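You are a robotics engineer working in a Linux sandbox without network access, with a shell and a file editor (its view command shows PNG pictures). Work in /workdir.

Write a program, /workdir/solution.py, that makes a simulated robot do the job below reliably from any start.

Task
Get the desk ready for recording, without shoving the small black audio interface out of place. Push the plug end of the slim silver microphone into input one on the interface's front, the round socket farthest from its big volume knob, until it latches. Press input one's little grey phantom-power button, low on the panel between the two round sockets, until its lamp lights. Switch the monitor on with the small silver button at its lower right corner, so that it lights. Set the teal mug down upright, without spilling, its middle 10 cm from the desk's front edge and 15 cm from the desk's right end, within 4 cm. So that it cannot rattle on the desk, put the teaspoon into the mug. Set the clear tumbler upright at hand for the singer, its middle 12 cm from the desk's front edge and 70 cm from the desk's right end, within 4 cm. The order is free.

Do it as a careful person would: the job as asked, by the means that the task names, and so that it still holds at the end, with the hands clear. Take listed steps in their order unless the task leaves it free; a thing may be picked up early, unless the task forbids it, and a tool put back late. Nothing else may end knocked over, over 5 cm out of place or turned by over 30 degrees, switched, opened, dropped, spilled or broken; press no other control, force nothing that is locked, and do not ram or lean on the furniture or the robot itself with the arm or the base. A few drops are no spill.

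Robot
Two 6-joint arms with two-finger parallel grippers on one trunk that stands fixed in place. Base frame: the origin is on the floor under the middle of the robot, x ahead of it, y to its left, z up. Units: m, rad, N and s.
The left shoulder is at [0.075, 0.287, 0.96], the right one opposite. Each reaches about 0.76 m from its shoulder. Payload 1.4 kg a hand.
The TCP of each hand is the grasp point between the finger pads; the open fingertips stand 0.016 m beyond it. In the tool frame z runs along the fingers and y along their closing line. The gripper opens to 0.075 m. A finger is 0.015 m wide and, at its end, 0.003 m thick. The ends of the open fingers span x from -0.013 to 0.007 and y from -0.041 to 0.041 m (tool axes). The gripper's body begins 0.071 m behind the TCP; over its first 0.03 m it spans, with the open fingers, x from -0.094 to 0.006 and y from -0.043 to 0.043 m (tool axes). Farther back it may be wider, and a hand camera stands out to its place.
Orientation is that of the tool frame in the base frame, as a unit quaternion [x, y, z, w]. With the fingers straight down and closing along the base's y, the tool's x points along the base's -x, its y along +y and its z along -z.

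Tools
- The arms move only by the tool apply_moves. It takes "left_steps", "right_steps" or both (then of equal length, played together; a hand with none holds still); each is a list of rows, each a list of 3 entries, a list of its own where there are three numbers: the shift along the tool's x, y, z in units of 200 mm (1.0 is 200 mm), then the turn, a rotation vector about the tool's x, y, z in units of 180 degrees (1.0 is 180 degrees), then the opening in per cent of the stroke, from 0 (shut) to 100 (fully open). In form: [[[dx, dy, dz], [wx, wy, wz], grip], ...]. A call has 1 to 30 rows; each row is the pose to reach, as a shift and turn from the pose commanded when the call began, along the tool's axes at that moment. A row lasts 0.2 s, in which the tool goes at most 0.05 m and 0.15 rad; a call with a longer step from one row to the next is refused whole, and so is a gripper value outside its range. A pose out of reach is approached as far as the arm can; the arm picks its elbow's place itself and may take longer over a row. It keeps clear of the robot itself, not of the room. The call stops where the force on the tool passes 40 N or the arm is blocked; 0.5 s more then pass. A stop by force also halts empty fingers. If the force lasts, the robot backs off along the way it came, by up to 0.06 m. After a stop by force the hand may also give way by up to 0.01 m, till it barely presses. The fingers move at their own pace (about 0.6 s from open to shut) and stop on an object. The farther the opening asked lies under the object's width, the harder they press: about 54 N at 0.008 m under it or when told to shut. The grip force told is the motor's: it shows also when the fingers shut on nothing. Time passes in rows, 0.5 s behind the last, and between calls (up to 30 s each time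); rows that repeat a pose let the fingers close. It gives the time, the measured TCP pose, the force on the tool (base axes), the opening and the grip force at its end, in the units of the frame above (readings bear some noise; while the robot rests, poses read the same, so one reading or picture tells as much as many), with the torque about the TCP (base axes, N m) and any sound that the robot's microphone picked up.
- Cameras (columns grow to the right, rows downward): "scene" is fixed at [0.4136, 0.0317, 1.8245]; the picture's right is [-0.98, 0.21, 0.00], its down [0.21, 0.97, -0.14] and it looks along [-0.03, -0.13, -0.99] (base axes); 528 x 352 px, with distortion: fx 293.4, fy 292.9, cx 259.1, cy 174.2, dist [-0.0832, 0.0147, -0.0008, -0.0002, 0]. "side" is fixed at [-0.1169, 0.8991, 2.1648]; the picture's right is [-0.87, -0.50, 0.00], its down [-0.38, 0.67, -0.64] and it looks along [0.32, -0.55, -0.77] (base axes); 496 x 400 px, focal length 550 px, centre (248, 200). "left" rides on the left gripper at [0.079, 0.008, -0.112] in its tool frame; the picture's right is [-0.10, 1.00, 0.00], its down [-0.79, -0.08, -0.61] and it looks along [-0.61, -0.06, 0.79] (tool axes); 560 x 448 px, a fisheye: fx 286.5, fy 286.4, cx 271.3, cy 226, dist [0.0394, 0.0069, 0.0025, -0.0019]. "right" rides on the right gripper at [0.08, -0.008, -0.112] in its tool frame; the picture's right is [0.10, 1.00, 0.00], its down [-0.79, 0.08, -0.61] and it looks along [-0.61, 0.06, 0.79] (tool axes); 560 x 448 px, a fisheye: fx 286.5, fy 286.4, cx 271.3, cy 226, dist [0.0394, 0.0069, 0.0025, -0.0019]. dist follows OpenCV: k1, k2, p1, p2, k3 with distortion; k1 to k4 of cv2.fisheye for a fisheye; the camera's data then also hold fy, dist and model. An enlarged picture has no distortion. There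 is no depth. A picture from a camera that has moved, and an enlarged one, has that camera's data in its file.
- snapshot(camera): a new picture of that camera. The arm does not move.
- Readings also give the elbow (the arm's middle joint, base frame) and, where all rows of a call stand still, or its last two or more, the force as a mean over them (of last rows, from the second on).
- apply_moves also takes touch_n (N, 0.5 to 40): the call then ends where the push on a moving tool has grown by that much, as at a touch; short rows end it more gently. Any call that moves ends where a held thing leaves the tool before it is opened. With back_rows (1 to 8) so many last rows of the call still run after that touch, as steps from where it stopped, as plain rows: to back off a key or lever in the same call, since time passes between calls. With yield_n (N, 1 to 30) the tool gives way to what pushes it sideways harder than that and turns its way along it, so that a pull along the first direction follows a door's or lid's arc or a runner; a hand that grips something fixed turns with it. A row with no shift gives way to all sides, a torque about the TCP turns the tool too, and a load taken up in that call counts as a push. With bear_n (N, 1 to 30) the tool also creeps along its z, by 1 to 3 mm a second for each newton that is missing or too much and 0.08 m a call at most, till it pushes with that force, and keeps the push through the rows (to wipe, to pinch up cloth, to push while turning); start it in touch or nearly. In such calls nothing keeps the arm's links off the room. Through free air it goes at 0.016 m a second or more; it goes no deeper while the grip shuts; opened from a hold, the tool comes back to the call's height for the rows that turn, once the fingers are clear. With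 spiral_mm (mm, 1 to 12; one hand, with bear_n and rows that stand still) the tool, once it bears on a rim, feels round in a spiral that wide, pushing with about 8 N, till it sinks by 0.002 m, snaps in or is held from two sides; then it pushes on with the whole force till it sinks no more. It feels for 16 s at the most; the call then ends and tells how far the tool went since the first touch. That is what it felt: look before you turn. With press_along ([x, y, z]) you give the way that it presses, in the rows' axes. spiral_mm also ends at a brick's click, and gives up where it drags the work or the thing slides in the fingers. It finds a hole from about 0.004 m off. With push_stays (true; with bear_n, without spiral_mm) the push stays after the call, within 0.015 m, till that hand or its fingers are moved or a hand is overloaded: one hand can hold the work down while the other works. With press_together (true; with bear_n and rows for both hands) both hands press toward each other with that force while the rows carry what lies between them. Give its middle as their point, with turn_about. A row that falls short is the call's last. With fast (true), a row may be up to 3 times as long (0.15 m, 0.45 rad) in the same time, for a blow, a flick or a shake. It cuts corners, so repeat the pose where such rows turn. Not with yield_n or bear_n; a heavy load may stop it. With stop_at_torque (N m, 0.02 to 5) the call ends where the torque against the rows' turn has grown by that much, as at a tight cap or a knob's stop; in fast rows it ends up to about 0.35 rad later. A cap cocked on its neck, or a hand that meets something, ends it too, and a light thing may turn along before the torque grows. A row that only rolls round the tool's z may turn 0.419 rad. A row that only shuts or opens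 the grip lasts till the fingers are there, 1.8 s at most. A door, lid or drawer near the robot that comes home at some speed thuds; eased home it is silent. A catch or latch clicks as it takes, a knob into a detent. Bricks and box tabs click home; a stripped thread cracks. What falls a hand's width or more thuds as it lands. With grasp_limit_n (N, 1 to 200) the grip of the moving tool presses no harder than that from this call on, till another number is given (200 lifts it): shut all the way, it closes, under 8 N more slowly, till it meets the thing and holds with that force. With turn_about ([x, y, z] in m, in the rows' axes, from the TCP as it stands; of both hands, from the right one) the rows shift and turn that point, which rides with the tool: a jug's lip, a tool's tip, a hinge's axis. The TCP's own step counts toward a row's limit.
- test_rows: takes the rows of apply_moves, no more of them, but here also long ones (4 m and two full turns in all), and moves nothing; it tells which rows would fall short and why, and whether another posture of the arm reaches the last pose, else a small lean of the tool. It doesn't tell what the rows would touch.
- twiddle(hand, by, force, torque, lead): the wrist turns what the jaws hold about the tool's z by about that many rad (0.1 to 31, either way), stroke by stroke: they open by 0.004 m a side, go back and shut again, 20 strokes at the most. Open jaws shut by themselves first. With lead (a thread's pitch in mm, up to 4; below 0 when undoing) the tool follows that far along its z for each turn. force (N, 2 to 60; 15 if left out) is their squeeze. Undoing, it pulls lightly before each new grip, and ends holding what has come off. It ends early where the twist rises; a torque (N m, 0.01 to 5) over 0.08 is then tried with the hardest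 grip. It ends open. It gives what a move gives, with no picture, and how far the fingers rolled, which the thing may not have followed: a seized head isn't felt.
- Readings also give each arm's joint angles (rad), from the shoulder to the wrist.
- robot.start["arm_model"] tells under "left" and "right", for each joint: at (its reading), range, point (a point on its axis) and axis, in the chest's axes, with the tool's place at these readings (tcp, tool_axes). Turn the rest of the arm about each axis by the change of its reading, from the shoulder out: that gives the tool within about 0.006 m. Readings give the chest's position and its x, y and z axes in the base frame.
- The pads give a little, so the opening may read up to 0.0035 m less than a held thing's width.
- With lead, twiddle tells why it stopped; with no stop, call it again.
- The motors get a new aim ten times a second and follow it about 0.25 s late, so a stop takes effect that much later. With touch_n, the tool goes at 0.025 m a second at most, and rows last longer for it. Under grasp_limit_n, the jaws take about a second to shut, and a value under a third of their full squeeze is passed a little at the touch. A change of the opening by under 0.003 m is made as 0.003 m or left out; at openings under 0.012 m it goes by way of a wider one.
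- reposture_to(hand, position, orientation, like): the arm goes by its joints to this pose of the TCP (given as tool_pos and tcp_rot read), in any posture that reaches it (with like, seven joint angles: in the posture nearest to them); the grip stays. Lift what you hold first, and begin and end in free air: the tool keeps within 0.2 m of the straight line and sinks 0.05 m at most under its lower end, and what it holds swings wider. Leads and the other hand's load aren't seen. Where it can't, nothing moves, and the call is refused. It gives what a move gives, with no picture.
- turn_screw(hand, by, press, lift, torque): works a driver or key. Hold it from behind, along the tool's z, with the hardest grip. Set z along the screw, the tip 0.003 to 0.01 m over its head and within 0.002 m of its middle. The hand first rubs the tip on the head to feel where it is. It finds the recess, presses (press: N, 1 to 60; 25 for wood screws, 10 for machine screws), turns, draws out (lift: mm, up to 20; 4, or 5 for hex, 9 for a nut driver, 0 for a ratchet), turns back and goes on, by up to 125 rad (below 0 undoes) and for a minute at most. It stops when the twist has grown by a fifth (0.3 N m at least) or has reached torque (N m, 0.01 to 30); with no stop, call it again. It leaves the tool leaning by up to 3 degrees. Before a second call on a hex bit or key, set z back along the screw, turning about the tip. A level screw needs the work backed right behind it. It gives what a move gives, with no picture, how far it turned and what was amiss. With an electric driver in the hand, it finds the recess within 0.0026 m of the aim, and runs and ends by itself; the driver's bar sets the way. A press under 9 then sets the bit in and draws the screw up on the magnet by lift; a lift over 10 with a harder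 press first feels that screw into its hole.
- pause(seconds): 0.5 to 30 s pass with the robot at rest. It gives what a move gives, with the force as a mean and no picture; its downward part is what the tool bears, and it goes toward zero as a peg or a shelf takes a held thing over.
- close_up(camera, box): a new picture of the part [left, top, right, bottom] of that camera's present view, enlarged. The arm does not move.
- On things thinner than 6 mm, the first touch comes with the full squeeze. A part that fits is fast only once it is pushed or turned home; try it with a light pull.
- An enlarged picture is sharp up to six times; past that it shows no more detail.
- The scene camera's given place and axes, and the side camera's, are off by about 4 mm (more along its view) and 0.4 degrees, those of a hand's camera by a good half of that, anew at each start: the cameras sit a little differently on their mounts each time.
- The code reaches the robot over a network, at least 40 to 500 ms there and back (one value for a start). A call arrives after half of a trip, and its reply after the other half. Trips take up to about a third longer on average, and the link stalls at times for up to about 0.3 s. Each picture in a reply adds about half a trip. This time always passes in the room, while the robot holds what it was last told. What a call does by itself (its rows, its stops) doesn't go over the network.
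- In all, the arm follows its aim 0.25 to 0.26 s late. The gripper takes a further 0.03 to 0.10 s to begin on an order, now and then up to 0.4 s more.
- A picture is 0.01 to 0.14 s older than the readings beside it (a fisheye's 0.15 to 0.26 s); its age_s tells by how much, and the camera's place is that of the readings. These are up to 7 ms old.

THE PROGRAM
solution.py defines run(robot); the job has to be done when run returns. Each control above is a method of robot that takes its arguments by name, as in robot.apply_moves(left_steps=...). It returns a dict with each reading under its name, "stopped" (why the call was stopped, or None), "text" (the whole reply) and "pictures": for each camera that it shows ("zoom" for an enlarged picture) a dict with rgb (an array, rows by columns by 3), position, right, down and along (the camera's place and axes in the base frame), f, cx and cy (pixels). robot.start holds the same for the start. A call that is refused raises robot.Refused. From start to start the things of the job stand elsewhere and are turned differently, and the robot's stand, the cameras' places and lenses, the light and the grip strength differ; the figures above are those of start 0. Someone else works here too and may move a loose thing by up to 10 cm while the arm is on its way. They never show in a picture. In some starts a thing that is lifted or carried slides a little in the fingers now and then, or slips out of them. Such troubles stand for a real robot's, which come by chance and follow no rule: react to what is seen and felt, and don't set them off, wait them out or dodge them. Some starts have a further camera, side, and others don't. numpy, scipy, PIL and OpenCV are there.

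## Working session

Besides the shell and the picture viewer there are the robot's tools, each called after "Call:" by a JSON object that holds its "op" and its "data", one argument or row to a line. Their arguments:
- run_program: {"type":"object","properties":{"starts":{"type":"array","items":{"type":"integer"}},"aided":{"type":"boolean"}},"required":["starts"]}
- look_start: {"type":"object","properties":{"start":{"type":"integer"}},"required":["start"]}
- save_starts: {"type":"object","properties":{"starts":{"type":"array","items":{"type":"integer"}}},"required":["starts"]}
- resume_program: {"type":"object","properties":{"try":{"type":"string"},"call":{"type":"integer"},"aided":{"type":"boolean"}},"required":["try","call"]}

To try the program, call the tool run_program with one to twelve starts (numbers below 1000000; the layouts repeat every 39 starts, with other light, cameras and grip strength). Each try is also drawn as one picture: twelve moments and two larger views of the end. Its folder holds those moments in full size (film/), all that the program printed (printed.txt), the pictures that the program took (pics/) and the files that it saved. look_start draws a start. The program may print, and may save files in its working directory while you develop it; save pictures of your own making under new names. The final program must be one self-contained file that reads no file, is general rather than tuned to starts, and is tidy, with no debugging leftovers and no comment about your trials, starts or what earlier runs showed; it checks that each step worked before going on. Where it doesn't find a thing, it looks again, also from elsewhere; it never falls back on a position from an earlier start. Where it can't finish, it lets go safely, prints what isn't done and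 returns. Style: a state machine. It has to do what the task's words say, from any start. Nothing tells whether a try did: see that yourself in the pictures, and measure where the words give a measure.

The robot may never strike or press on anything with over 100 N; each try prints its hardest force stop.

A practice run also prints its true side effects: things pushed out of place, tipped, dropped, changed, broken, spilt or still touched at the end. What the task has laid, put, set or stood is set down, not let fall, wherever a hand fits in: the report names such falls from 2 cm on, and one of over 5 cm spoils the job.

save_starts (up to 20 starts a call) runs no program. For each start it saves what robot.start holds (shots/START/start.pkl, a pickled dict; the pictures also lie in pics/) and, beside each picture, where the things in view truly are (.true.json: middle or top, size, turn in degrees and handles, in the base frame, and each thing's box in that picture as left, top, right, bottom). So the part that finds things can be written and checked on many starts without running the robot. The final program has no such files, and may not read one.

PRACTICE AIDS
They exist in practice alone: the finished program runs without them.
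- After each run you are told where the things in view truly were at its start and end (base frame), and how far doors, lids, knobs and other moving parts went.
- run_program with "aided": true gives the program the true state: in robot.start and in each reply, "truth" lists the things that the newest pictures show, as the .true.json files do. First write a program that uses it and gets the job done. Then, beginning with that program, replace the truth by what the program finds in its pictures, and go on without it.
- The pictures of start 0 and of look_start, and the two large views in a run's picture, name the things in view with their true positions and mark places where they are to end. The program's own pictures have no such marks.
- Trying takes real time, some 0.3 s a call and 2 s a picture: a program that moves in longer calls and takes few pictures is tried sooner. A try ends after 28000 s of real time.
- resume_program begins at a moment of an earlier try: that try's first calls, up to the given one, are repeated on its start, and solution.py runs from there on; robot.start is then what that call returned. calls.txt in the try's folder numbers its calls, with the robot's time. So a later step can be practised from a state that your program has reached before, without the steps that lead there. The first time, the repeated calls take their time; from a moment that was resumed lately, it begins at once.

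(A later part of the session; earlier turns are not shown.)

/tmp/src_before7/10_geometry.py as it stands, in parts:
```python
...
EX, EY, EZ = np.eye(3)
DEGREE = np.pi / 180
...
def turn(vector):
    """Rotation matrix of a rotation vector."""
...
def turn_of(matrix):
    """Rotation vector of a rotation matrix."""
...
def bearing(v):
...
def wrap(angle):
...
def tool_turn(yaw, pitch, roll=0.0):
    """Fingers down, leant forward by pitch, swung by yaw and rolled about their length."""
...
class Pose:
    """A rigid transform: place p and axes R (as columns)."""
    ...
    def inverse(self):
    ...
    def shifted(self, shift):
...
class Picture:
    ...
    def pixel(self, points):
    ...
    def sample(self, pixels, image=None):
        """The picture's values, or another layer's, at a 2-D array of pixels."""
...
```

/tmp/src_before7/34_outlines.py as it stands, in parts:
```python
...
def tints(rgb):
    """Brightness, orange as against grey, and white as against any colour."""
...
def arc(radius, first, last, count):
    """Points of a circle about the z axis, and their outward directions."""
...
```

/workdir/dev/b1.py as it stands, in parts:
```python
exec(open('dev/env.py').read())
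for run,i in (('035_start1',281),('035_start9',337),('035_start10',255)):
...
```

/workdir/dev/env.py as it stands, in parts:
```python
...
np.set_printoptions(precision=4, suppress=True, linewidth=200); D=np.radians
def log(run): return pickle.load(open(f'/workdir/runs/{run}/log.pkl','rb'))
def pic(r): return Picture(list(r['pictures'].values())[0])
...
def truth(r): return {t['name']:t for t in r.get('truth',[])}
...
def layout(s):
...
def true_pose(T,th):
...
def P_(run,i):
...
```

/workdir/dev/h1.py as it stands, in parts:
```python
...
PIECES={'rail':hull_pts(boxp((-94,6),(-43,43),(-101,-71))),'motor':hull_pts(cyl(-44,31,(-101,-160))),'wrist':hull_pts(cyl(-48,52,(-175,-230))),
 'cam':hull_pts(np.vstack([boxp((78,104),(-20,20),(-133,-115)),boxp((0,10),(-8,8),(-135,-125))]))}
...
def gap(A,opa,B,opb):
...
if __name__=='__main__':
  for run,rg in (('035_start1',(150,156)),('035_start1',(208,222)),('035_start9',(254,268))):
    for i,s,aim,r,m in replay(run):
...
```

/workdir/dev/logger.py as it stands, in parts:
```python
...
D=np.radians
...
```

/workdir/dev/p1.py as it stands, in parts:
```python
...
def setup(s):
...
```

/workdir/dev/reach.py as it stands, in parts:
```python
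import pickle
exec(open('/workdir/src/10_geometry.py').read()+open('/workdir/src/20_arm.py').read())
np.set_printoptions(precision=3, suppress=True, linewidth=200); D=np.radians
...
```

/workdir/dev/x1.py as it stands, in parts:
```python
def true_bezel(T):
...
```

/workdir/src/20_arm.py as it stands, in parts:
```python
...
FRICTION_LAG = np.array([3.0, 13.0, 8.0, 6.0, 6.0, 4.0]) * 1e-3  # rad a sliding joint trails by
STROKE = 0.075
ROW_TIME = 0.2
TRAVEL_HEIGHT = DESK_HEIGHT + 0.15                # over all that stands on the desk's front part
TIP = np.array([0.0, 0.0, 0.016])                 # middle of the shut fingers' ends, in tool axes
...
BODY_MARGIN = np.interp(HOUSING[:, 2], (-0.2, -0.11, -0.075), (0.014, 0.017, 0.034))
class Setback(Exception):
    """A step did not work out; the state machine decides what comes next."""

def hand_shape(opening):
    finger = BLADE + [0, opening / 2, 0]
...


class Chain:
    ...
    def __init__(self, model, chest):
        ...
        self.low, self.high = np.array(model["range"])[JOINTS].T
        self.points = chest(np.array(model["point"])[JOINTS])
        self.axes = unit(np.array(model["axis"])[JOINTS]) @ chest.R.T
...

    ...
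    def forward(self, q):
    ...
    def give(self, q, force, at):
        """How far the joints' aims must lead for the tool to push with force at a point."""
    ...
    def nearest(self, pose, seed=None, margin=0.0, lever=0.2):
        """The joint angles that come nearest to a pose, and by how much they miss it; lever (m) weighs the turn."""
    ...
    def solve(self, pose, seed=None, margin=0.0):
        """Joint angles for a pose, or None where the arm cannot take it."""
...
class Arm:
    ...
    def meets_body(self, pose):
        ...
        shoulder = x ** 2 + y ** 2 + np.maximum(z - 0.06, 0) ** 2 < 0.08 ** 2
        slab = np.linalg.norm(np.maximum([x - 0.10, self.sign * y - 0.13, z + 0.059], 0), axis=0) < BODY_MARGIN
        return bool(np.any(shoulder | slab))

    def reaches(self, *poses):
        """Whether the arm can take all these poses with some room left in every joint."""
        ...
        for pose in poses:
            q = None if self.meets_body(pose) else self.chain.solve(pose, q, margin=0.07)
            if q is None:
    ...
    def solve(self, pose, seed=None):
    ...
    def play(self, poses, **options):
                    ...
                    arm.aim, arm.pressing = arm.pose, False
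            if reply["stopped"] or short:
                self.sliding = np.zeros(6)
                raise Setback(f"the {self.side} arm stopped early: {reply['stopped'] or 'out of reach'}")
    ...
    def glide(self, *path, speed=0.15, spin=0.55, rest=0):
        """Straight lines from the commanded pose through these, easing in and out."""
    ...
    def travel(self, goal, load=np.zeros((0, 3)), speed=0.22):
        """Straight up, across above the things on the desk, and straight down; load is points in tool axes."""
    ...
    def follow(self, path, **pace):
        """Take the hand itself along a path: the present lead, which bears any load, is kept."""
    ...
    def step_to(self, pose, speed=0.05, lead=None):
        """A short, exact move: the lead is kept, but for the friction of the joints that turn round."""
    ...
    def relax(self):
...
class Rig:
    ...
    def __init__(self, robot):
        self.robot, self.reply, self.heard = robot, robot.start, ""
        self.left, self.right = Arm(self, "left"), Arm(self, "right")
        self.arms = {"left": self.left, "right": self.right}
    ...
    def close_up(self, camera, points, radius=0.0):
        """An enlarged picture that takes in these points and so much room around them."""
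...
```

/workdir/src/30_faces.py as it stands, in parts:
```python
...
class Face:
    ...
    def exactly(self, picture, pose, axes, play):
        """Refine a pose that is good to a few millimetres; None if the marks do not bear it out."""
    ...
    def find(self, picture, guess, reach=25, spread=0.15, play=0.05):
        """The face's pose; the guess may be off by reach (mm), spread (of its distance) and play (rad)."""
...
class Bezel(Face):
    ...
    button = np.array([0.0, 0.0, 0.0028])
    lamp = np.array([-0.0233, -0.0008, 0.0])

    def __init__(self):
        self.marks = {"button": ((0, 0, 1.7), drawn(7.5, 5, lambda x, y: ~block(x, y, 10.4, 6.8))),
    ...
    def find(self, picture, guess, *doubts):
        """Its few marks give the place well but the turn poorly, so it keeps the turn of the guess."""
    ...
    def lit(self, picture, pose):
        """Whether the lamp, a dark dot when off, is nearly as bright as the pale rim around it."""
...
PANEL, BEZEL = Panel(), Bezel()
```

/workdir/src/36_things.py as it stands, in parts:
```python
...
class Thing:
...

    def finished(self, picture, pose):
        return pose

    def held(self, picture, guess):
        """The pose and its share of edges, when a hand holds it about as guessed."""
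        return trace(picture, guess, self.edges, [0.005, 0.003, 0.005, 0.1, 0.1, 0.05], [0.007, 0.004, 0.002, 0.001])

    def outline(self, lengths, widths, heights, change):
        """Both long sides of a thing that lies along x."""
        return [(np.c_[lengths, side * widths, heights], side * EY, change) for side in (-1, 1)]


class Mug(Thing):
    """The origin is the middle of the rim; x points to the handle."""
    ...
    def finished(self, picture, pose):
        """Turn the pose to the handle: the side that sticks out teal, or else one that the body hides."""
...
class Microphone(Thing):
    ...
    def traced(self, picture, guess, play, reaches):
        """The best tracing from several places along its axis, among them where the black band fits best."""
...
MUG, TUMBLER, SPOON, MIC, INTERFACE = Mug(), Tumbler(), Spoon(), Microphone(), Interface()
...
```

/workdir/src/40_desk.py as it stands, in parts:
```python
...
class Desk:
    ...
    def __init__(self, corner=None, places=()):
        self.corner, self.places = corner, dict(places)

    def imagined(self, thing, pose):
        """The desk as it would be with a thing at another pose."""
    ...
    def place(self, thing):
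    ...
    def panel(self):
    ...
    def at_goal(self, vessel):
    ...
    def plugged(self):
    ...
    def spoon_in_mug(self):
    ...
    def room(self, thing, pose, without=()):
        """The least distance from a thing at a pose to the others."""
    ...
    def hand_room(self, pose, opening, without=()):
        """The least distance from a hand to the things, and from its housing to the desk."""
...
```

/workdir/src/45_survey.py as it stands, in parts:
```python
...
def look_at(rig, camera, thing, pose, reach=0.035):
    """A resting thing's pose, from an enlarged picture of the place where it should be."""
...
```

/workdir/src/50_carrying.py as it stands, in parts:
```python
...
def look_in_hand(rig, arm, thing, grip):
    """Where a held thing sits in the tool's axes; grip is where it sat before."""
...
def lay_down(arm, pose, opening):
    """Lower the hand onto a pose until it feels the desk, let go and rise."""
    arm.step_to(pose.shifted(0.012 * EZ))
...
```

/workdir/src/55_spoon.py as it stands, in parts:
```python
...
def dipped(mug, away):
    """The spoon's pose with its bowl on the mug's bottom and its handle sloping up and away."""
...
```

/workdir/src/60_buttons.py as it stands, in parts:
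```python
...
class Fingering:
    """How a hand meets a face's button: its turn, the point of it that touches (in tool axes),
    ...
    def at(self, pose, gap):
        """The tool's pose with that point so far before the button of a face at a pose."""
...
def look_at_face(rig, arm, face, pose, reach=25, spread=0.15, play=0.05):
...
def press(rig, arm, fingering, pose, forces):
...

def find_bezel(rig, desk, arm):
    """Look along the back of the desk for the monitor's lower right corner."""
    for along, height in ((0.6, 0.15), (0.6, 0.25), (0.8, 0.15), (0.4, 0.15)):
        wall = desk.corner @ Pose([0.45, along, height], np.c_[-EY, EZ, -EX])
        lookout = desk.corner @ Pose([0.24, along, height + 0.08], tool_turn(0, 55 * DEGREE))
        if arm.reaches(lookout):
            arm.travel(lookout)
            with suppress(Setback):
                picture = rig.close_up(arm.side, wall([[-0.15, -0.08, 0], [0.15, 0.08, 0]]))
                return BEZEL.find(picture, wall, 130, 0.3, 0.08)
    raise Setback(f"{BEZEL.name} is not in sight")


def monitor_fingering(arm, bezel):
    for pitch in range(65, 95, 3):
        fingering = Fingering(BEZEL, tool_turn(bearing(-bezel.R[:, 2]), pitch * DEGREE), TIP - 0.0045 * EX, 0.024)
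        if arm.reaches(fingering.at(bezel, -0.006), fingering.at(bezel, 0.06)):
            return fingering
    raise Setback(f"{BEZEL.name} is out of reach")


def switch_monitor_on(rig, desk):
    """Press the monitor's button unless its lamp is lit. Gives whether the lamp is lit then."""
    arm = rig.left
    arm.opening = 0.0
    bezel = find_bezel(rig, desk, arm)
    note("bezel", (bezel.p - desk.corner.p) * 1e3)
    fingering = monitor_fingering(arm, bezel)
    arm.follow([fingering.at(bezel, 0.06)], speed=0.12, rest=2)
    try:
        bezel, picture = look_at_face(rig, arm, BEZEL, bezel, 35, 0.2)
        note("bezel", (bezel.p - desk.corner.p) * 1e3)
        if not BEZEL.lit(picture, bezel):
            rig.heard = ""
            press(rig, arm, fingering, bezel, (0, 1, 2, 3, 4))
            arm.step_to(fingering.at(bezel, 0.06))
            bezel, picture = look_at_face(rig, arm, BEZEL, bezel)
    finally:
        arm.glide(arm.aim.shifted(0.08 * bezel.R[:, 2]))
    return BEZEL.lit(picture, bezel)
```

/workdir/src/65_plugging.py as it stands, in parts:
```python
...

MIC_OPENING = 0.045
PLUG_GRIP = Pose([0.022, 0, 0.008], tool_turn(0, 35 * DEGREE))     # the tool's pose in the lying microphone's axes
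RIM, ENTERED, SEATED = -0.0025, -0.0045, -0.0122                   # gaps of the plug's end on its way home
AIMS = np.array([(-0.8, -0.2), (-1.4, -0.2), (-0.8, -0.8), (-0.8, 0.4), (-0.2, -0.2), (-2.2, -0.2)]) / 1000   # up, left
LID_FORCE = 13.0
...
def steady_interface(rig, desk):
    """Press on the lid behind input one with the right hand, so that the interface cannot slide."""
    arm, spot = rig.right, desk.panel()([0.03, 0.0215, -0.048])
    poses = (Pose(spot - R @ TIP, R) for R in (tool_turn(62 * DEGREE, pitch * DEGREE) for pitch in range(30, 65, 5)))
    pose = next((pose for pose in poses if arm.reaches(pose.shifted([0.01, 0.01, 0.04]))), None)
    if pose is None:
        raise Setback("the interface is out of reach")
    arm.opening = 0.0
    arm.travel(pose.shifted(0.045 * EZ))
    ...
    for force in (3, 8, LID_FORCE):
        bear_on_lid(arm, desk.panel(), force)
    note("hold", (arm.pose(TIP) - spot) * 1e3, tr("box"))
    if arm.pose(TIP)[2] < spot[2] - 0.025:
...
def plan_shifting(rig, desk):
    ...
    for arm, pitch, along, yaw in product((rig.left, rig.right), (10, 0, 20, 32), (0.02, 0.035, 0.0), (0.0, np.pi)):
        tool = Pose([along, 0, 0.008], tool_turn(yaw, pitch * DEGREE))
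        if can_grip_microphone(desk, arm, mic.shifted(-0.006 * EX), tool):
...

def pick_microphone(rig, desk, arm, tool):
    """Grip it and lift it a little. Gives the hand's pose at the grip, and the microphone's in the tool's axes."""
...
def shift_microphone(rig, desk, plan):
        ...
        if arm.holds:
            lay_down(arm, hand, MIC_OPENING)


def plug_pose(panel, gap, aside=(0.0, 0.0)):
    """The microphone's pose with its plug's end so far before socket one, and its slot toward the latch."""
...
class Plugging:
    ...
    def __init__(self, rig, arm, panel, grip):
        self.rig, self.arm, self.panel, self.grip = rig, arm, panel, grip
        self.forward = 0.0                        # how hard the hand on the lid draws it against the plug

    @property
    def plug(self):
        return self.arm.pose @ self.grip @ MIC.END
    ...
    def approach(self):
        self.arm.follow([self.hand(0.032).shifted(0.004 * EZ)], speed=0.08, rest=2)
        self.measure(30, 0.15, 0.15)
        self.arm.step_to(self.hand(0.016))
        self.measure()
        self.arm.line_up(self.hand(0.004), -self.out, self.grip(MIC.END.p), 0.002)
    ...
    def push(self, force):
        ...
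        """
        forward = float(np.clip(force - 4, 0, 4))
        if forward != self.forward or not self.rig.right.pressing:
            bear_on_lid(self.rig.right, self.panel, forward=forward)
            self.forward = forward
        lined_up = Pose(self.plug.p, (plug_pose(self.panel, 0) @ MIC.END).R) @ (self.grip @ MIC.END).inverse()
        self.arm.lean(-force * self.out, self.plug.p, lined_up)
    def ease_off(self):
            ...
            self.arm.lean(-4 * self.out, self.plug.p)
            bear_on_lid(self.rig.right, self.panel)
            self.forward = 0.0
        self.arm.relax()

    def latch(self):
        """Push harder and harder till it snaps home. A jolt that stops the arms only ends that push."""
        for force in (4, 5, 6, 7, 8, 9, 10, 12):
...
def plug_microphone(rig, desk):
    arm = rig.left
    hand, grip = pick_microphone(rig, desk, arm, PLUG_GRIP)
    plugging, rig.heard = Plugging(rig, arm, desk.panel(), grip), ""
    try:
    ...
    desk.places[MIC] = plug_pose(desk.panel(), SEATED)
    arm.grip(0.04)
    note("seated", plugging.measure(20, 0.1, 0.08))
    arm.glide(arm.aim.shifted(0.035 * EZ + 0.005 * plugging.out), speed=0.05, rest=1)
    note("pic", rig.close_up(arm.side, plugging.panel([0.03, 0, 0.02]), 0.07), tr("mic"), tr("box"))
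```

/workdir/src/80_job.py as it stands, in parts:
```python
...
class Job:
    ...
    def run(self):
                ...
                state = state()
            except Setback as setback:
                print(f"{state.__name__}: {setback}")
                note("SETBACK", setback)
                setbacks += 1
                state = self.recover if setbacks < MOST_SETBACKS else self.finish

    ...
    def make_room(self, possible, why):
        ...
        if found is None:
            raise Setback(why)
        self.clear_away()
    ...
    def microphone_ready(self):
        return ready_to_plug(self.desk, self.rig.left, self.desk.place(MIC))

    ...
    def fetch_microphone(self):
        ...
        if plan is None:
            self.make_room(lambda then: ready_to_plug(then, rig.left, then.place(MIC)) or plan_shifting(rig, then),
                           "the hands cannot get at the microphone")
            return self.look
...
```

```bash
cd /workdir; cat > dev/h2.py <<'E'
exec(open('dev/h1.py').read().split("if __name__=='__main__':\n  for run")[0])
def lefts(rig,desk):
    A=rig.left; P=desk.panel(); out=[]
    H=plug_pose(P,-0.013)@PLUG_GRIP; q=A.chain.solve(H)
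    out.append((A.chain.forward(q+A.chain.give(q,-7*P.R[:,2],P.p)),0.018)); out.append((H,0.04))
    f=plan_phantom(desk,A)
    ph=[(f[0].at(P,-0.004),0.055),(f[0].at(P,0.045),0.055)] if f else []
    return out,ph
def study(s,cands):
    rig,desk=setup(s); del desk.places[TUMBLER]; del desk.places[MIC]; del desk.places[SPOON]; del desk.places[MUG]
    A=rig.right; P=desk.panel(); ins,ph=lefts(rig,desk); res=[]
    for a,n,yaw,pitch,roll in cands:
        R=tool_turn(D(yaw),D(pitch),D(roll)); spot=P([a/1e3,0.0215,-n/1e3]); H=Pose(spot-R@TIP,R)
        q=A.chain.solve(H,margin=0.05)
        if q is None or q[2]<0.68: continue
        C=A.chain.forward(q+A.chain.give(q,-13*(EZ+0.2*P.R[:,0]),spot))
        pts=P.inverse()(H(np.vstack([PIECES['cam'],PIECES['rail']])))
        out=np.c_[np.maximum(np.abs(pts[:,0]-0.09)-0.107,0),np.maximum(pts[:,1]-0.0215-0.105*np.maximum(pts[:,0]-a/1e3,0),0),np.maximum(np.abs(pts[:,2]+0.055)-0.072,0)]
        cam=min(np.linalg.norm(out,axis=1).min(),H(PIECES['cam'])[:,2].min()-0.728)
        if cam<0.012 or C.gap(H)[1]>0.36: continue
        res.append((min(gap(L,o,H,0)[0] for L,o in ins),min([gap(L,o,H,0)[0] for L,o in ph]+[150]),round(cam*1e3),round(C.gap(H)[1],2),round(q[2],2),(a,n,yaw,pitch,roll)))
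    return res
if __name__=='__main__':
  for s in (10,1,18,11):
    r=study(s,list(product((35,),(55,),(20,35,50,65,80,95),(20,30,40,50,60),(-110,-90,-60,-30,30,60,90,110))))
    print('layout',s,len(r))
    for x in sorted(r,key=lambda x:-min(x[0],x[1]))[:7]: print('  ',x)
E
python3 dev/h2.py | sed 's/np.float64//g'
```

```text
layout 10 126
   (42, 29, 13, (0.2), (0.95), (35, 55, 95, 50, 90))
   (42, 27, 30, (0.17), (0.78), (35, 55, 95, 40, 90))
   (42, 27, 15, (0.19), (0.98), (35, 55, 95, 50, 60))
   (26, 26, 28, (0.21), (1.24), (35, 55, 80, 40, 90))
   (31, 26, 19, (0.16), (0.92), (35, 55, 95, 40, 30))
   (41, 25, 32, (0.16), (0.78), (35, 55, 95, 40, 60))
   (39, 23, 15, (0.23), (1.39), (35, 55, 80, 50, 60))
layout 1 113
   (27, 29, 20, (0.14), (0.7), (35, 55, 95, 40, 30))
   (38, 26, 15, (0.2), (1.21), (35, 55, 80, 50, 60))
   (30, 25, 32, (0.18), (1.05), (35, 55, 80, 40, 60))
   (24, 30, 27, (0.19), (1.06), (35, 55, 80, 40, 90))
   (25, 21, 16, (0.25), (1.55), (35, 55, 65, 50, 60))
   (21, 24, 28, (0.19), (1.14), (35, 55, 80, 40, 30))
   (22, 19, 26, (0.26), (1.59), (35, 55, 65, 50, 30))
layout 18 39
   (30, 23, 16, (0.29), (0.93), (35, 55, 65, 50, 60))
   (27, 22, 26, (0.29), (0.96), (35, 55, 65, 50, 30))
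   (9, 14, 27, (0.33), (1.2), (35, 55, 50, 50, 30))
   (5, 8, 17, (0.33), (1.23), (35, 55, 50, 50, 60))
   (4, 14, 41, (0.29), (0.84), (35, 55, 50, 40, 30))
   (1, 5, 52, (0.28), (0.73), (35, 55, 20, 30, 60))
   (1, 12, 28, (0.31), (1.03), (35, 55, 35, 30, 110))
layout 11 24
   (13, 14, 27, (0.33), (0.95), (35, 55, 50, 50, 30))
   (5, 8, 17, (0.32), (0.95), (35, 55, 50, 50, 60))
   (1, 1, 35, (0.32), (0.84), (35, 55, 35, 40, 60))
   (1, 5, 28, (0.36), (1.14), (35, 55, 35, 50, 30))
   (1, 9, 14, (0.34), (0.83), (35, 55, 80, 50, -60))
   (0, 0, 51, (0.32), (0.74), (35, 55, 20, 30, -110))
   (0, 9, 44, (0.32), (0.73), (35, 55, 20, 30, 90))
```

```bash
cd /workdir; cat > dev/h4.py <<'E'
exec(open('dev/h2.py').read().split("if __name__=='__main__':\n  for s in")[0])
for lean in (0,12):
  PLUG_GRIP=Pose([0,0,0],turn(-EX*D(lean)))@Pose([0.022, 0, 0.010], tool_turn(0, 35 * DEGREE))
  for s in (10,1,18,11):
   for a,n in ((45,55),(58,52)):
    r=study(s,list(product((a,),(n,),(45,55,65,75,85),(45,50),(25,45,65))))
    print('lean',lean,'layout',s,[(x[0],x[1],x[2],float(x[3]),float(x[4]),x[5][2:]) for x in sorted(r,key=lambda x:-x[0])[:2]],(a,n))
E
python3 dev/h4.py | sed 's/np.float64//g'
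```

```text
lean 0 layout 10 [(46, 31, 22, 0.2, 1.24, (85, 45, 45)), (45, 30, 23, 0.2, 1.21, (85, 45, 65))] (45, 55)
lean 0 layout 10 [(52, 40, 24, 0.19, 1.29, (85, 45, 45)), (52, 40, 13, 0.21, 1.37, (85, 50, 45))] (58, 52)
lean 0 layout 1 [(50, 34, 19, 0.19, 1.09, (85, 50, 45)), (49, 34, 14, 0.18, 1.03, (85, 50, 65))] (45, 55)
lean 0 layout 1 [(57, 43, 20, 0.18, 1.11, (85, 50, 45)), (56, 42, 14, 0.18, 1.04, (85, 50, 65))] (58, 52)
lean 0 layout 18 [(39, 30, 15, 0.28, 0.96, (65, 50, 65)), (37, 29, 20, 0.29, 0.96, (65, 50, 45))] (45, 55)
lean 0 layout 18 [(53, 42, 20, 0.25, 0.7, (75, 50, 45)), (48, 33, 15, 0.28, 1.02, (65, 50, 65))] (58, 52)
lean 0 layout 11 [(27, 20, 21, 0.31, 0.84, (55, 50, 45)), (24, 26, 29, 0.32, 0.88, (55, 50, 25))] (45, 55)
lean 0 layout 11 [(37, 26, 21, 0.3, 0.9, (55, 50, 45)), (36, 17, 16, 0.3, 0.9, (55, 50, 65))] (58, 52)
lean 12 layout 10 [(46, 31, 22, 0.2, 1.24, (85, 45, 45)), (46, 31, 14, 0.21, 1.29, (85, 50, 65))] (45, 55)
lean 12 layout 10 [(53, 37, 14, 0.23, 1.51, (75, 45, 25)), (53, 40, 24, 0.19, 1.29, (85, 45, 45))] (58, 52)
lean 12 layout 1 [(50, 32, 12, 0.23, 1.43, (75, 50, 25)), (50, 33, 28, 0.18, 1.03, (85, 45, 45))] (45, 55)
lean 12 layout 1 [(58, 41, 15, 0.23, 1.44, (75, 50, 25)), (58, 43, 28, 0.17, 1.05, (85, 45, 45))] (58, 52)
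lean 12 layout 18 [(44, 29, 29, 0.28, 0.83, (65, 45, 25)), (44, 30, 23, 0.27, 0.78, (65, 45, 65))] (45, 55)
lean 12 layout 18 [(55, 42, 20, 0.25, 0.7, (75, 50, 45)), (54, 39, 31, 0.27, 0.91, (65, 45, 25))] (58, 52)
lean 12 layout 11 [(44, 26, 29, 0.32, 0.88, (55, 50, 25)), (44, 20, 21, 0.31, 0.84, (55, 50, 45))] (45, 55)
lean 12 layout 11 [(56, 37, 29, 0.31, 0.94, (55, 50, 25)), (55, 26, 21, 0.3, 0.9, (55, 50, 45))] (58, 52)
```

```bash
cd /workdir; cat src/34_outlines.py; python3 tools/pics.py 4 330 035_start9:128,130,189,191
```

```text
# ---------------------------------------------------------------- things known by their outlines
# An edge is (points, way across it, what changes that way), in the thing's own axes.

ANY = np.zeros(3)
BRIGHTER, WARMER, PALER = np.eye(3)


def tints(rgb):
    """Brightness, orange as against grey, and white as against any colour."""
    rgb = rgb.astype(np.float32)
    total = rgb.sum(-1) + 45
    return np.stack([np.log(total), 4 * (rgb[..., 0] - rgb[..., 2]) / total, np.log(rgb.min(-1) + 15)], -1)


def trace(picture, guess, edges_of, play, reaches):
    """Pull a thing's edges onto those in the picture.

    play holds how far the guess may be off along and about the thing's own axes; reaches (m) how far
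    edges are sought in each round. Gives the pose and the share of the edges that lie on the picture's.
    """
    layers = cv2.GaussianBlur(tints(picture.rgb), (0, 0), 0.7)
    pose, share, play = guess, 0.0, np.asarray(play, float)
    for reach in reaches:
        edges = edges_of(pose.inverse()(picture.pose.p))
        points = np.vstack([line for line, _, _ in edges])
        along = np.vstack([unit(np.gradient(line, axis=0)) for line, _, _ in edges])
        across = np.vstack([np.broadcast_to(way, line.shape) for line, way, _ in edges])
        sense = np.vstack([np.broadcast_to(change, line.shape) for line, _, change in edges])
        pixels = picture.pixel(pose(points))
        tangent = unit(picture.pixel(pose(points + 1e-4 * along)) - pixels)
        normal = tangent[:, ::-1] * [1, -1]
        normal *= np.sign(np.sum(normal * (picture.pixel(pose(points + 1e-4 * across)) - pixels), 1))[:, None]
        per_m = picture.focal[0] / np.median(np.linalg.norm(pose(points) - picture.pose.p, axis=1))
        span = max(int(reach * per_m), 3)
        steps = np.arange(-span - 1, span + 2)
        line = pixels[:, None] + normal[:, None] * steps[:, None]
        profile = sum(picture.sample(line + side * tangent[:, None], layers) for side in (-3, -1.5, 0, 1.5, 3)) / 5
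        slope = profile[:, 2:] - profile[:, :-2]
        strength = np.where(sense.any(1)[:, None], np.einsum("nsc,nc->ns", slope, sense), np.linalg.norm(slope, axis=2))
        best = np.argmax(strength * (1 - 0.4 * (steps[1:-1] / span) ** 2), 1).clip(1, 2 * span - 1)
        before, peak, after = (strength[np.arange(len(best)), best + k] for k in (-1, 0, 1))
        offset = best - span + np.clip(0.5 * (before - after) / np.minimum(before - 2 * peak + after, -1e-6), -1, 1)
        seen = picture.holds(pixels, 2)
        use = seen & (peak > 0.04)
        if use.sum() < 12:
            return guess, 0.0
        found, blur = pixels + normal * offset[:, None], max(0.5, span / 6)

        def placed(change):
            return guess @ Pose(change[:3], turn(change[3:]))

        def misses(scaled):
            off = np.sum((picture.pixel(placed(scaled * play)(points[use])) - found[use]) * normal[use], 1)
            return np.r_[np.sign(off) * np.sqrt(np.log1p((off / blur) ** 2)) / 2, scaled]

        now = guess.inverse() @ pose
        pose = placed(least_squares(misses, np.r_[now.p, turn_of(now.R)] / play, max_nfev=15).x * play)
        off = np.abs(np.sum((picture.pixel(pose(points)) - found) * normal, 1))
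        share = np.sum(use & (off < max(1.2, 0.0006 * per_m))) / max(seen.sum(), 0.6 * len(seen))
    return pose, share


def arc(radius, first, last, count):
    """Points of a circle about the z axis, and their outward directions."""
    angles = np.linspace(first, last, count)
    out = np.stack([np.cos(angles), np.sin(angles), 0 * angles], 1)
    return out * radius, out


def flanks(eye, heights, radii):
    """The two lines where a body of revolution about z turns away from the eye."""
    distance = np.hypot(eye[0], eye[1])
    slope = np.gradient(radii, heights)
    half = np.arccos(np.clip((radii + slope * (eye[2] - heights)) / distance, -1, 1))
    for side in (-1, 1):
        angles = bearing(eye) + side * half
        out = np.stack([np.cos(angles), np.sin(angles), 0 * angles], 1)
        yield out * radii[:, None] + np.outer(heights, EZ), out
4
```

View /workdir/view/a.png

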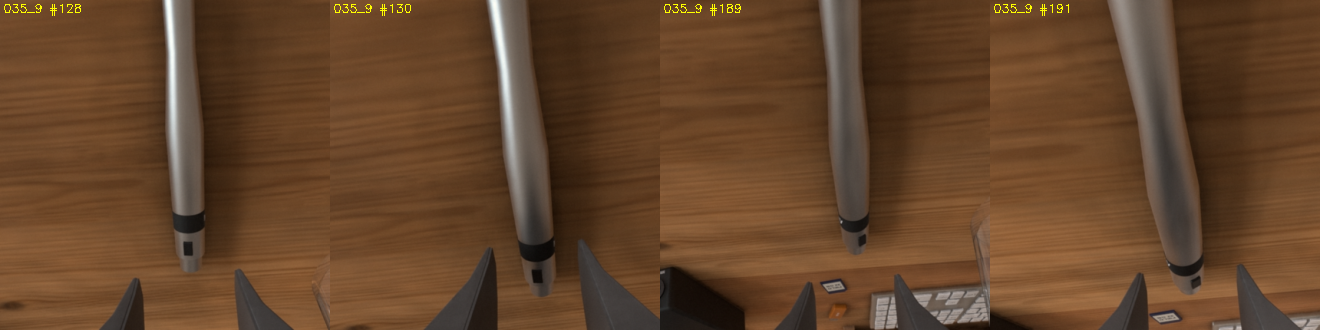

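```bash
cd /workdir; cp -r src /tmp/src_before8; python3 - <<'E'
import re
def sub(f,a,b,n=1):
    s=open(f).read(); assert s.count(a)==n,(f,a,s.count(a)); open(f,'w').write(s.replace(a,b))
f='src/20_arm.py'
sub(f,'''STROKE = 0.075
''','''LEAST_BEND = 0.58                                 # of the elbow; straighter, its friction reads as a large force
LEEWAY_STEP, MOST_LEEWAY = 0.008, 0.024           # by which plans may cut into the margins kept for errors
STROKE = 0.075
''')
sub(f,'''def hand_shape(opening):''','''class NoWay(Setback):
    """No plan was found within the present margins."""


def hand_shape(opening):''')
sub(f,'''        self.points = chest(''','''        self.low[2] = max(self.low[2], LEAST_BEND)
        self.points = chest(''')
sub(f,'''        slab = np.linalg.norm(np.maximum([x - 0.10, self.sign * y - 0.13, z + 0.059], 0), axis=0) < BODY_MARGIN
        return bool(np.any(shoulder | slab))''','''        beyond = np.array([x - 0.10 + self.rig.leeway, self.sign * y - 0.13, z + 0.059])
        return bool(np.any(shoulder | (np.linalg.norm(np.maximum(beyond, 0), axis=0) < BODY_MARGIN)))''')
sub(f,'''self.chain.solve(pose, q, margin=0.07)''','''self.chain.solve(pose, q, margin=0.075 - 3 * self.rig.leeway)''')
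sub(f,'''            if reply["stopped"] or short:
''','''            if short:
                self.rig.leeway = max(self.rig.leeway - LEEWAY_STEP, -LEEWAY_STEP)
            if reply["stopped"] or short:
''')
sub(f,'''        self.robot, self.reply, self.heard = robot, robot.start, ""
''','''        self.robot, self.reply, self.heard, self.leeway = robot, robot.start, "", 0.0
''')
f='src/36_things.py'
sub(f,'''    def held(self, picture, guess):
        return self.traced(''','''    def finished(self, picture, pose):
        """Rolled so that its slot lies where the picture shows it, or else on the far side."""
        near = bearing(self.END.inverse()(pose.inverse()(picture.pose.p)))
        ring = arc(0.010, near - 1.35, near + 1.35, 55)[0]
        heights = np.array([0.0195, 0.0225, 0.0148, 0.029])
        shades = tints(picture.sample(picture.pixel((pose @ self.END)(ring + heights[:, None, None] * EZ))))[..., 0]
        darker = np.convolve(shades[2:].mean(0) - shades[:2].mean(0), np.ones(11) / 11, "same")
        note("slot", darker.max())
        angle = bearing(ring[darker.argmax()]) if darker.max() > 0.3 else near + np.pi
        return pose @ Pose(0 * EX, turn(-EX * angle))

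    def held(self, picture, guess):
        return self.traced(''')
f='src/40_desk.py'
sub(f,'''        self.corner, self.places = corner, dict(places)
''','''        self.corner, self.places = corner, dict(places)
        self.mic_roll = 0.0                       # how far its slot leans to the right, as a hand last saw it
''')
f='src/50_carrying.py'
sub(f,'''    """Lower the hand onto a pose until it feels the desk, let go and rise."""''','''    """Lower the hand onto a pose until it feels the desk, let the thing come to rest between the fingers, and rise."""''')
sub(f,'''    arm.relax()
    arm.grip(opening)
''','''    arm.relax()
    arm.grip(max(arm.width + 0.005, 0.012))
    arm.grip(opening)
''')
f='src/60_buttons.py'
s=open(f).read(); i=s.index('def find_bezel'); 
s=s[:i]+'''def find_bezel(rig, desk, arm):
    """Look along the back of the desk for the monitor's lower right corner."""
    for along, height in ((0.6, 0.15), (0.6, 0.25), (0.8, 0.15), (0.4, 0.15)):
        wall = desk.corner @ Pose([0.45, along, height], turn(EZ * BEZEL.curl) @ np.c_[-EY, EZ, -EX])
        lookout = desk.corner @ Pose([0.24, along, height + 0.08], tool_turn(0, 55 * DEGREE))
        if arm.reaches(lookout):
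            arm.travel(lookout)
            with suppress(Setback):
                picture = rig.close_up(arm.side, wall([[-0.15, -0.08, 0], [0.15, 0.08, 0]]))
                return BEZEL.find(picture, wall, 130, 0.3, 0.08)
    raise Setback(f"{BEZEL.name} is not in sight")


def monitor_fingering(desk, arm, bezel):
    """The shut fingers point at the button nearly level, so that the camera under them can see it."""
    for pitch, swing in product((84, 90), (0, -10)):
        R = tool_turn(bearing(-bezel.R[:, 2]) + swing * DEGREE, pitch * DEGREE)
        fingering = Fingering(BEZEL, R, TIP, 0.028)
        poses = [fingering.at(bezel, gap) for gap in (0.012, 0.065)]
        if arm.reaches(*poses) and all(desk.hand_room(pose, 0.0) > 0.012 for pose in poses):
            return fingering
    raise NoWay(f"{BEZEL.name} is out of reach")


def switch_monitor_on(rig, desk):
    """Press the monitor's button unless its lamp is lit. Gives whether the lamp is lit then."""
    arm = rig.left
    arm.opening = 0.0
    bezel = find_bezel(rig, desk, arm)
    note("bezel", (bezel.p - desk.corner.p) * 1e3)
    fingering = monitor_fingering(desk, arm, bezel)
    arm.follow([fingering.at(bezel, 0.065)], speed=0.12, rest=2)
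    try:
        bezel, picture = look_at_face(rig, arm, BEZEL, bezel, 35, 0.2)
        note("bezel", (bezel.p - desk.corner.p) * 1e3)
        if not BEZEL.lit(picture, bezel):
            rig.heard = ""
            press(rig, arm, fingering, bezel, (0, 1, 2, 3, 4))
            arm.step_to(fingering.at(bezel, 0.065))
            bezel, picture = look_at_face(rig, arm, BEZEL, bezel)
    finally:
        arm.glide(arm.aim.shifted(0.07 * bezel.R[:, 2] + 0.03 * EZ))
    return BEZEL.lit(picture, bezel)
'''
open(f,'w').write(s)
sub('src/30_faces.py','''    lamp = np.array([-0.0233, -0.0008, 0.0])
''','''    lamp = np.array([-0.0233, -0.0008, 0.0])
    curl = -11 * DEGREE                           # the screen is curved, so its end faces inward
''')
f='src/65_plugging.py'
sub(f,'''MIC_OPENING = 0.045
PLUG_GRIP = Pose([0.022, 0, 0.008], tool_turn(0, 35 * DEGREE))     # the tool's pose in the lying microphone's axes
''','''MIC_OPENING, CLOSE_OPENING = 0.045, 0.032
PLUG_GRIP = Pose([0.022, 0, 0.009], tool_turn(0, 35 * DEGREE))     # the tool's pose in the lying microphone's axes
BEST_ROLL, ROLL_PLAY = 0.2, 0.33                                   # of its slot; else the fingers hide the panel
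''')
sub(f,'''AIMS = np.array([(-0.8, -0.2), (-1.4, -0.2), (-0.8, -0.8), (-0.8, 0.4), (-0.2, -0.2), (-2.2, -0.2)]) / 1000   # up, left''',
'''AIMS = np.array([(-0.5, 0), (0, 0.2), (-1, 0), (-0.5, 0.6), (-0.5, -0.6), (-1.6, 0)]) / 1000        # up, left''')
sub(f,'''    """Press on the lid behind input one with the right hand, so that the interface cannot slide."""
    arm, spot = rig.right, desk.panel()([0.03, 0.0215, -0.048])
    poses = (Pose(spot - R @ TIP, R) for R in (tool_turn(62 * DEGREE, pitch * DEGREE) for pitch in range(30, 65, 5)))
    pose = next((pose for pose in poses if arm.reaches(pose.shifted([0.01, 0.01, 0.04]))), None)
    if pose is None:
        raise Setback("the interface is out of reach")
''','''    """Press on the lid with the right hand, so that the interface cannot slide.

    The hand comes from as far to the side as the arm reaches, which leaves the other hand most room.
    """
    arm, panel = rig.right, desk.panel()
    spot = panel([0.05, 0.0215, -0.054])
    turns = (tool_turn(*np.radians([yaw, 60 - yaw / 5, 38])) for yaw in range(80, 35, -5))
    poses = (Pose(spot - R @ TIP, R) for R in turns)
    pose = next((pose for pose in poses if arm.reaches(pose.shifted([0.012, 0.012, 0.045]), pose)), None)
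    if pose is None:
        raise NoWay("the interface is out of reach")
''')
sub(f,'''        bear_on_lid(arm, desk.panel(), force)
''','''        bear_on_lid(arm, panel, force)
''')
sub(f,'''tool = Pose([along, 0, 0.008], tool_turn(yaw''','''tool = Pose([along, 0, 0.0105], tool_turn(yaw''')
s=open(f).read(); i=s.index('def pick_microphone'); j=s.index('def plug_pose')
s=s[:i]+'''def leant(tool, lean):
    """A grip swung about the microphone's axis, and shallower, so that the lower finger clears the desk."""
    return Pose(0 * EX, turn(EX * lean)) @ tool.shifted(0.008 * abs(lean) * EZ)


def reach_for_microphone(rig, desk, arm, tool):
    """Bring the open hand just over it. Gives its pose as seen from there; its roll is noted."""
    known = desk.places[MIC]
    arm.opening = MIC_OPENING
    arm.travel((known @ tool).shifted(0.065 * EZ))
    seen = look_at(rig, arm.side, MIC, known)
    if abs(wrap(bearing(seen.R[:, 0]) - bearing(known.R[:, 0]))) > 0.25:
        raise Setback("the microphone has been turned")
    desk.mic_roll = float(np.arctan2(seen.R[2, 1], seen.R[2, 2]))
    note("mic", (seen.p - known.p) * 1e3, np.degrees(turn_of(seen.R)), np.degrees(desk.mic_roll))
    return seen


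def pick_microphone(rig, arm, seen, tool):
    """Grip it and lift it a little. Gives the hand's pose at the grip, and the microphone's in the tool's axes."""
    arm.step_to((Pose(seen.p, turn(EZ * bearing(seen.R[:, 0]))) @ tool).shifted(0.025 * EZ))
    seen = look_at(rig, arm.side, MIC, seen, 0.012)
    goal = Pose(seen.p, turn(EZ * bearing(seen.R[:, 0]))) @ tool
    arm.opening = CLOSE_OPENING
    for rise in (0.012, 0.0):
        arm.step_to(goal.shifted(rise * EZ))
    note("grip", goal.inverse()(arm.pose.p) * 1e3, np.degrees(turn_of(seen.R)))
    hand = arm.pose
    arm.grip(0.0, grasp_limit_n=200)
    arm.glide(arm.aim.shifted(0.022 * EZ), speed=0.05, rest=1)
    return hand, hand.inverse() @ seen


def shift_microphone(rig, desk, plan):
    """Lay it on the planned spot; the hand leans one way to take it and the other to lay it, to roll its slot up."""
    arm, tool, spot, way = plan
    seen = reach_for_microphone(rig, desk, arm, tool)
    lean = float(np.clip(wrap(desk.mic_roll - BEST_ROLL) / 2, -0.28, 0.28))
    hand, grip = pick_microphone(rig, arm, seen, leant(tool, lean))
    try:
        look_in_hand(rig, arm, MIC, grip)
        arm.follow([*way, (spot @ leant(tool, -lean)).shifted(0.02 * EZ)], speed=0.08, rest=1)
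        hand, desk.places[MIC], desk.mic_roll = spot @ leant(tool, -lean), spot, desk.mic_roll - 2 * lean
    finally:
        if arm.holds:
            lay_down(arm, hand, CLOSE_OPENING)


def slot_is_up(desk):
    return abs(desk.mic_roll - BEST_ROLL) < ROLL_PLAY


'''+s[j:]
open(f,'w').write(s)
sub(f,'''        self.arm.follow([self.hand(0.032).shifted(0.004 * EZ)], speed=0.08, rest=2)
        self.measure(30, 0.15, 0.15)
        self.arm.step_to(self.hand(0.016))
''','''        self.arm.follow([self.hand(0.032, (0.006, 0.022))], speed=0.08, rest=2)
        self.measure(30, 0.15, 0.15)
        self.arm.step_to(self.hand(0.02))
''')
sub(f,'''        forward = float(np.clip(force - 4, 0, 4))
        if forward != self.forward or not self.rig.right.pressing:
            bear_on_lid(self.rig.right, self.panel, forward=forward)
            self.forward = forward
''','''        forward = float(np.clip(force - 5, 0, 4))
        if forward != self.forward or not self.rig.right.pressing:
            self.forward = forward
            with suppress(Setback):
                bear_on_lid(self.rig.right, self.panel, forward=forward)
''')
sub(f,'''            bear_on_lid(self.rig.right, self.panel)
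            self.forward = 0.0
''','''            self.forward = 0.0
            with suppress(Setback):
                bear_on_lid(self.rig.right, self.panel)
''')
sub(f,'''    hand, grip = pick_microphone(rig, desk, arm, PLUG_GRIP)
''','''    seen = reach_for_microphone(rig, desk, arm, PLUG_GRIP)
    if not slot_is_up(desk):
        raise Setback("the microphone has rolled")
    hand, grip = pick_microphone(rig, arm, seen, PLUG_GRIP)
''')
sub(f,'''                lay_down(arm, hand, MIC_OPENING)
            raise''','''                lay_down(arm, hand, CLOSE_OPENING)
            raise''')
sub(f,'''    arm.grip(0.04)
    note("seated", plugging.measure(20, 0.1, 0.08))
''','''    arm.grip(CLOSE_OPENING)
''')
f='src/80_job.py'
sub(f,'''            except Setback as setback:
                print''','''            except Setback as setback:
                if isinstance(setback, NoWay) and self.rig.leeway < MOST_LEEWAY:
                    self.rig.leeway += LEEWAY_STEP
                    continue
                print''')
sub(f,'''            raise Setback(why)''','''            raise NoWay(why)''')
sub(f,'''        return ready_to_plug(self.desk, self.rig.left, self.desk.place(MIC))''','''        return slot_is_up(self.desk) and ready_to_plug(self.desk, self.rig.left, self.desk.place(MIC))''')
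sub(f,'''            self.make_room(lambda then: ready_to_plug(then, rig.left, then.place(MIC)) or plan_shifting(rig, then),
''','''            self.make_room(lambda then: plan_shifting(rig, then) or (
                slot_is_up(desk) and ready_to_plug(then, rig.left, then.place(MIC))),
''')
E
cat dev/p2.py; python3 - <<'E'
exec(open('dev/env.py').read())
def note(*a):
    if a[0]=='slot': print(a)
for run,idx in (('035_start9',(128,130,189,191,218,220,247,249)),('035_start1',(137,139)),('032_start1',(346,348))):
  L=log(run)
  for i in idx:
    p=P_(run,i); T={}
    for n,k,r in L[:i+1]: T.update(truth(r))
    q=MIC.find(p,true_pose(T,MIC),0.03,1); print(run,i,np.degrees(np.arctan2(q.R[2,1],q.R[2,2])).round(1))
E
```

```text
exec(open('dev/p1.py').read().split("if __name__")[0])
for s in range(39):
    rig,desk=setup(s); t=time.time(); L=rig.left; o=[]
    p=plan_dipping(rig,desk)
    if not p:
        q=plan_turning(rig,desk); o.append('turn' if q else 'NOTURN'); desk.places[SPOON]=q[2]; p=plan_dipping(rig,desk)
    o.append('dip' if p else 'NODIP'); desk.places[SPOON]=dipped(desk.places[MUG],p[2])
    m=plan_move(rig,desk,MUG,desk.goal(MUG)); o.append(m and (m[0].side[0],tilt(m[1])[0],round((m[3][0].p-(desk.places[MUG]@m[1]).p)[2]*1e3))); desk.places[MUG]=m[2]; del desk.places[SPOON]
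    if not ready_to_plug(desk,L,desk.places[MIC]):
        q=plan_shifting(rig,desk); o.append(q and ('shift',tilt(q[1])[0],((q[2].p-desk.places[MIC].p)[:2]*1e3).round())); 
        if q: desk.places[MIC]=q[2]
    o.append('ph' if plan_phantom(desk,L) else 'NOPH'); desk.places[MIC]=plug_pose(desk.panel(),SEATED)
    m=plan_move(rig,desk,TUMBLER,desk.goal(TUMBLER)); o.append(m and (m[0].side[0],tilt(m[1])[0],round((m[3][0].p-(desk.places[TUMBLER]@m[1]).p)[2]*1e3)))
    print(s,*o,round(time.time()-t,1),end=' | ')
('slot', np.float64(0.8934173150496049))
035_start9 128 8.3
('slot', np.float64(0.6902690800753507))
035_start9 130 8.8
('slot', np.float64(0.44874949888749566))
035_start9 189 -31.5
('slot', np.float64(0.4239528395912864))
035_start9 191 -31.2
('slot', np.float64(0.4824522191827948))
035_start9 218 -32.0
('slot', np.float64(0.429783430966464))
035_start9 220 -34.6
('slot', np.float64(0.4011274251070889))
035_start9 247 -24.9
('slot', np.float64(0.37940766594626685))
035_start9 249 -26.8
('slot', np.float64(0.4282851652665572))
035_start1 137 8.6
('slot', np.float64(0.3267719528891823))
035_start1 139 8.5
('slot', np.float64(0.3476340553977273))
032_start1 346 24.5
('slot', np.float64(0.25225127827037463))
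032_start1 348 171.2
```

```bash
cd /workdir; cat > dev/b1.py <<'E'
exec(open('dev/env.py').read())
import os
for run in sorted(os.listdir('runs')):
  if run[:3] not in ('030','032','035') or not os.path.exists(f'runs/{run}/log.pkl'): continue
  L=log(run); T={}
  for i,(n,k,r) in enumerate(L):
    T.update(truth(r))
    if n=='close_up' and 'pick_microphone' in r['by']:
      p=P_(run,i); pose,_=MIC.exactly(p,true_pose(T,MIC),1)
      old=MIC.finished; MIC.finished=lambda a,b:b; pose=MIC.find(p,true_pose(T,MIC),0.03,1); MIC.finished=old
      near = bearing(MIC.END.inverse()(pose.inverse()(p.pose.p)))
      ring = arc(0.010, near - 1.35, near + 1.35, 55)[0]; o=[]
      for heights in (np.array([0.0195, 0.0225, 0.0148, 0.029]),np.array([0.0195, 0.0225, 0.0285, 0.0305])):
        shades = tints(p.sample(p.pixel((pose @ MIC.END)(ring + heights[:, None, None] * EZ))))[..., 0]
        d = np.convolve(shades[2:].mean(0) - shades[:2].mean(0), np.ones(11) / 11, "same"); j=d.argmax(); m=np.abs(np.arange(55)-j)>13
        o+=[round(float(d[j]),2),round(float(d[m].max()),2)]
      print(run[:3],run[9:],i,o,end=' | ')
E
python3 dev/b1.py
```

```text
030 0 57 [0.38, 0.01, 0.71, 0.02] | 030 0 59 [0.3, 0.01, 0.6, 0.0] | 030 0 63 [0.41, 0.0, 0.56, -0.04] | 032 1 260 [0.4, 0.01, 0.74, 0.02] | 032 1 262 [0.34, 0.01, 0.7, -0.01] | 032 1 346 [0.35, 0.02, 0.68, 0.02] | 032 1 348 [0.25, 0.0, 0.55, 0.0] | 032 9 287 [0.89, 0.02, 1.05, 0.02] | 032 9 289 [0.66, 0.01, 0.93, 0.02] | 032 9 473 [0.36, 0.0, 0.69, -0.0] | 032 9 475 [0.34, 0.0, 0.66, -0.02] | 035 1 137 [0.43, 0.01, 0.78, 0.02] | 035 1 139 [0.33, 0.01, 0.67, 0.01] | 035 1 175 [0.4, 0.01, 0.73, 0.03] | 035 1 177 [0.33, 0.0, 0.67, -0.01] | 035 9 128 [0.89, 0.01, 0.98, 0.04] | 035 9 130 [0.69, 0.01, 0.88, -0.01] | 035 9 189 [0.45, 0.01,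 0.77, 0.01] | 035 9 191 [0.42, 0.0, 0.7, -0.0] | 035 9 218 [0.48, 0.01, 0.82, 0.02] | 035 9 220 [0.43, 0.0, 0.71, 0.0] | 035 9 247 [0.4, 0.0, 0.71, 0.01] | 035 9 249 [0.38, 0.0, 0.66, -0.0] | 
```

```bash
cd /workdir; sed -i 's/heights = np.array(\[0.0195, 0.0225, 0.0148, 0.029\])/heights = np.array([0.0195, 0.0225, 0.0285, 0.0305])/; s/if darker.max() > 0.3 else/if darker.max() > 0.2 else/; /note("slot"/d' src/36_things.py
cat > dev/p3.py <<'E'
exec(open('dev/p1.py').read().split("if __name__")[0])
import types
# dry run of the job's planners with a map error
def dry(s,err):
    rig,desk=setup(s); sh=np.r_[err,0]; desk.corner=desk.corner.shifted(sh); desk.places={k:v.shifted(sh) for k,v in desk.places.items()}
    J=Job.__new__(Job); J.rig,J.desk,J.tries,J.missing,J.phantom_on,J.monitor_on=rig,desk,Counter(),[],False,False
    o=[]; G=globals()
    J.look=J.look_past_hand=J.check_spoon=lambda: J.choose; J.clear_away=lambda:None
    def dip(rig,desk,p): desk.places[SPOON]=dipped(desk.places[MUG],p[2])
    def tn(rig,desk,p): desk.places[SPOON]=p[2]; o.append('turn')
    def mv(rig,desk,v,p):
        if v is MUG and desk.spoon_in_mug(): desk.places[SPOON]=p[2]@desk.places[MUG].inverse()@desk.places[SPOON]
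        desk.places[v]=p[2]
        if not desk.at_goal(v) or not J.phantom_on and v is TUMBLER: o.append('room'+v.name[4:7])
    def shf(rig,desk,p): desk.places[MIC]=p[2]; o.append('shift')
    def ph(*a): rig.heard='click'
    def pl(*a): desk.places[MIC]=plug_pose(desk.panel(),SEATED)
    def mon(rig,desk):
        f=monitor_fingering(desk,rig.left,true_bezel(layout(s))); q,m=rig.left.chain.nearest(f.at(true_bezel(layout(s)),-0.002))
        if q[2]<0.9: o.append(f'mon{q[2]:.2f}')
        return True
    class Stop(Exception): pass
    def trav(goal,*a,**k): 
        o.append(f'y{np.degrees(bearing(goal.R[:,2])):.0f}'); raise Stop
    def steady(rig,desk):
        rig.right.travel=trav
        with suppress(Stop): real_steady(rig,desk)
        rig.right.pressing=True
    G.update(dip_spoon=dip,turn_spoon=tn,move_vessel=mv,shift_microphone=shf,press_phantom=ph,plug_microphone=pl,switch_monitor_on=mon,steady_interface=steady)
    state=J.choose
    for _ in range(60):
        try:
            if desk.plugged(): rig.right.pressing=False
            state=state()
            if state==J.finish: break
        except NoWay as e:
            if rig.leeway<MOST_LEEWAY: rig.leeway+=LEEWAY_STEP; o.append('+'+state.__name__[:9])
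            else: o.append('FAIL '+str(e)); break
    return ' '.join(o)
real_steady=steady_interface
if __name__=='__main__':
  for s in map(int,sys.argv[2:]) if sys.argv[2:] else range(39):
    t=time.time(); print(s,dry(s,eval(sys.argv[1])),f'{time.time()-t:.0f}s',end=' | ',flush=True)
E
(python3 dev/p3.py "(0,0)" > /tmp/o1 2>&1 &  python3 dev/p3.py "(-0.015,0)" 9 10 14 20 21 32 35 0 1 > /tmp/o2 2>&1; python3 dev/p3.py "(0.015,0.01)" 11 19 18 22 2 6 >> /tmp/o2 2>&1; wait); cat /tmp/o1; echo; echo; cat /tmp/o2
```

```text
0 turn y80 1s | 1 y80 0s | 2 y70 0s | 3 y80 0s | 4 y80 0s | 5 y80 0s | 6 turn y65 1s | 7 y80 0s | 8 y80 0s | 9 turn shift y80 1s | 10 turn roomtum shift y80 3s | 11 turn y50 mon0.58 1s | 12 y70 0s | 13 turn y80 1s | 14 turn shift y80 1s | 15 y65 0s | 16 y80 0s | 17 y70 0s | 18 turn y60 1s | 19 y50 mon0.58 0s | 20 shift y80 0s | 21 shift y80 0s | 22 y60 0s | 23 y65 0s | 24 turn y65 1s | 25 y70 0s | 26 y70 0s | 27 y80 0s | 28 y65 0s | 29 y80 0s | 30 y80 0s | 31 y80 0s | 32 turn shift y80 2s | 33 turn y80 1s | 34 turn y70 1s | 35 shift y80 0s | 36 turn y80 1s | 37 y80 0s | 38 y70 0s | 

9 turn +fetch_mic +fetch_mic shift y80 14s | 10 turn +fetch_mic +fetch_mic roomtum shift y80 15s | 14 turn +fetch_mic +fetch_mic shift y80 17s | 20 +fetch_mic +fetch_mic shift y80 16s | 21 turn +fetch_mic +fetch_mic shift y80 14s | 32 turn +fetch_mic +fetch_mic shift y80 16s | 35 +fetch_mic +fetch_mic shift y80 16s | 0 turn y80 1s | 1 y80 0s | 11 turn y45 mon0.58 1s | 19 y45 mon0.58 0s | 18 turn y55 1s | 22 y55 0s | 2 y65 0s | 6 turn y60 1s | 
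```

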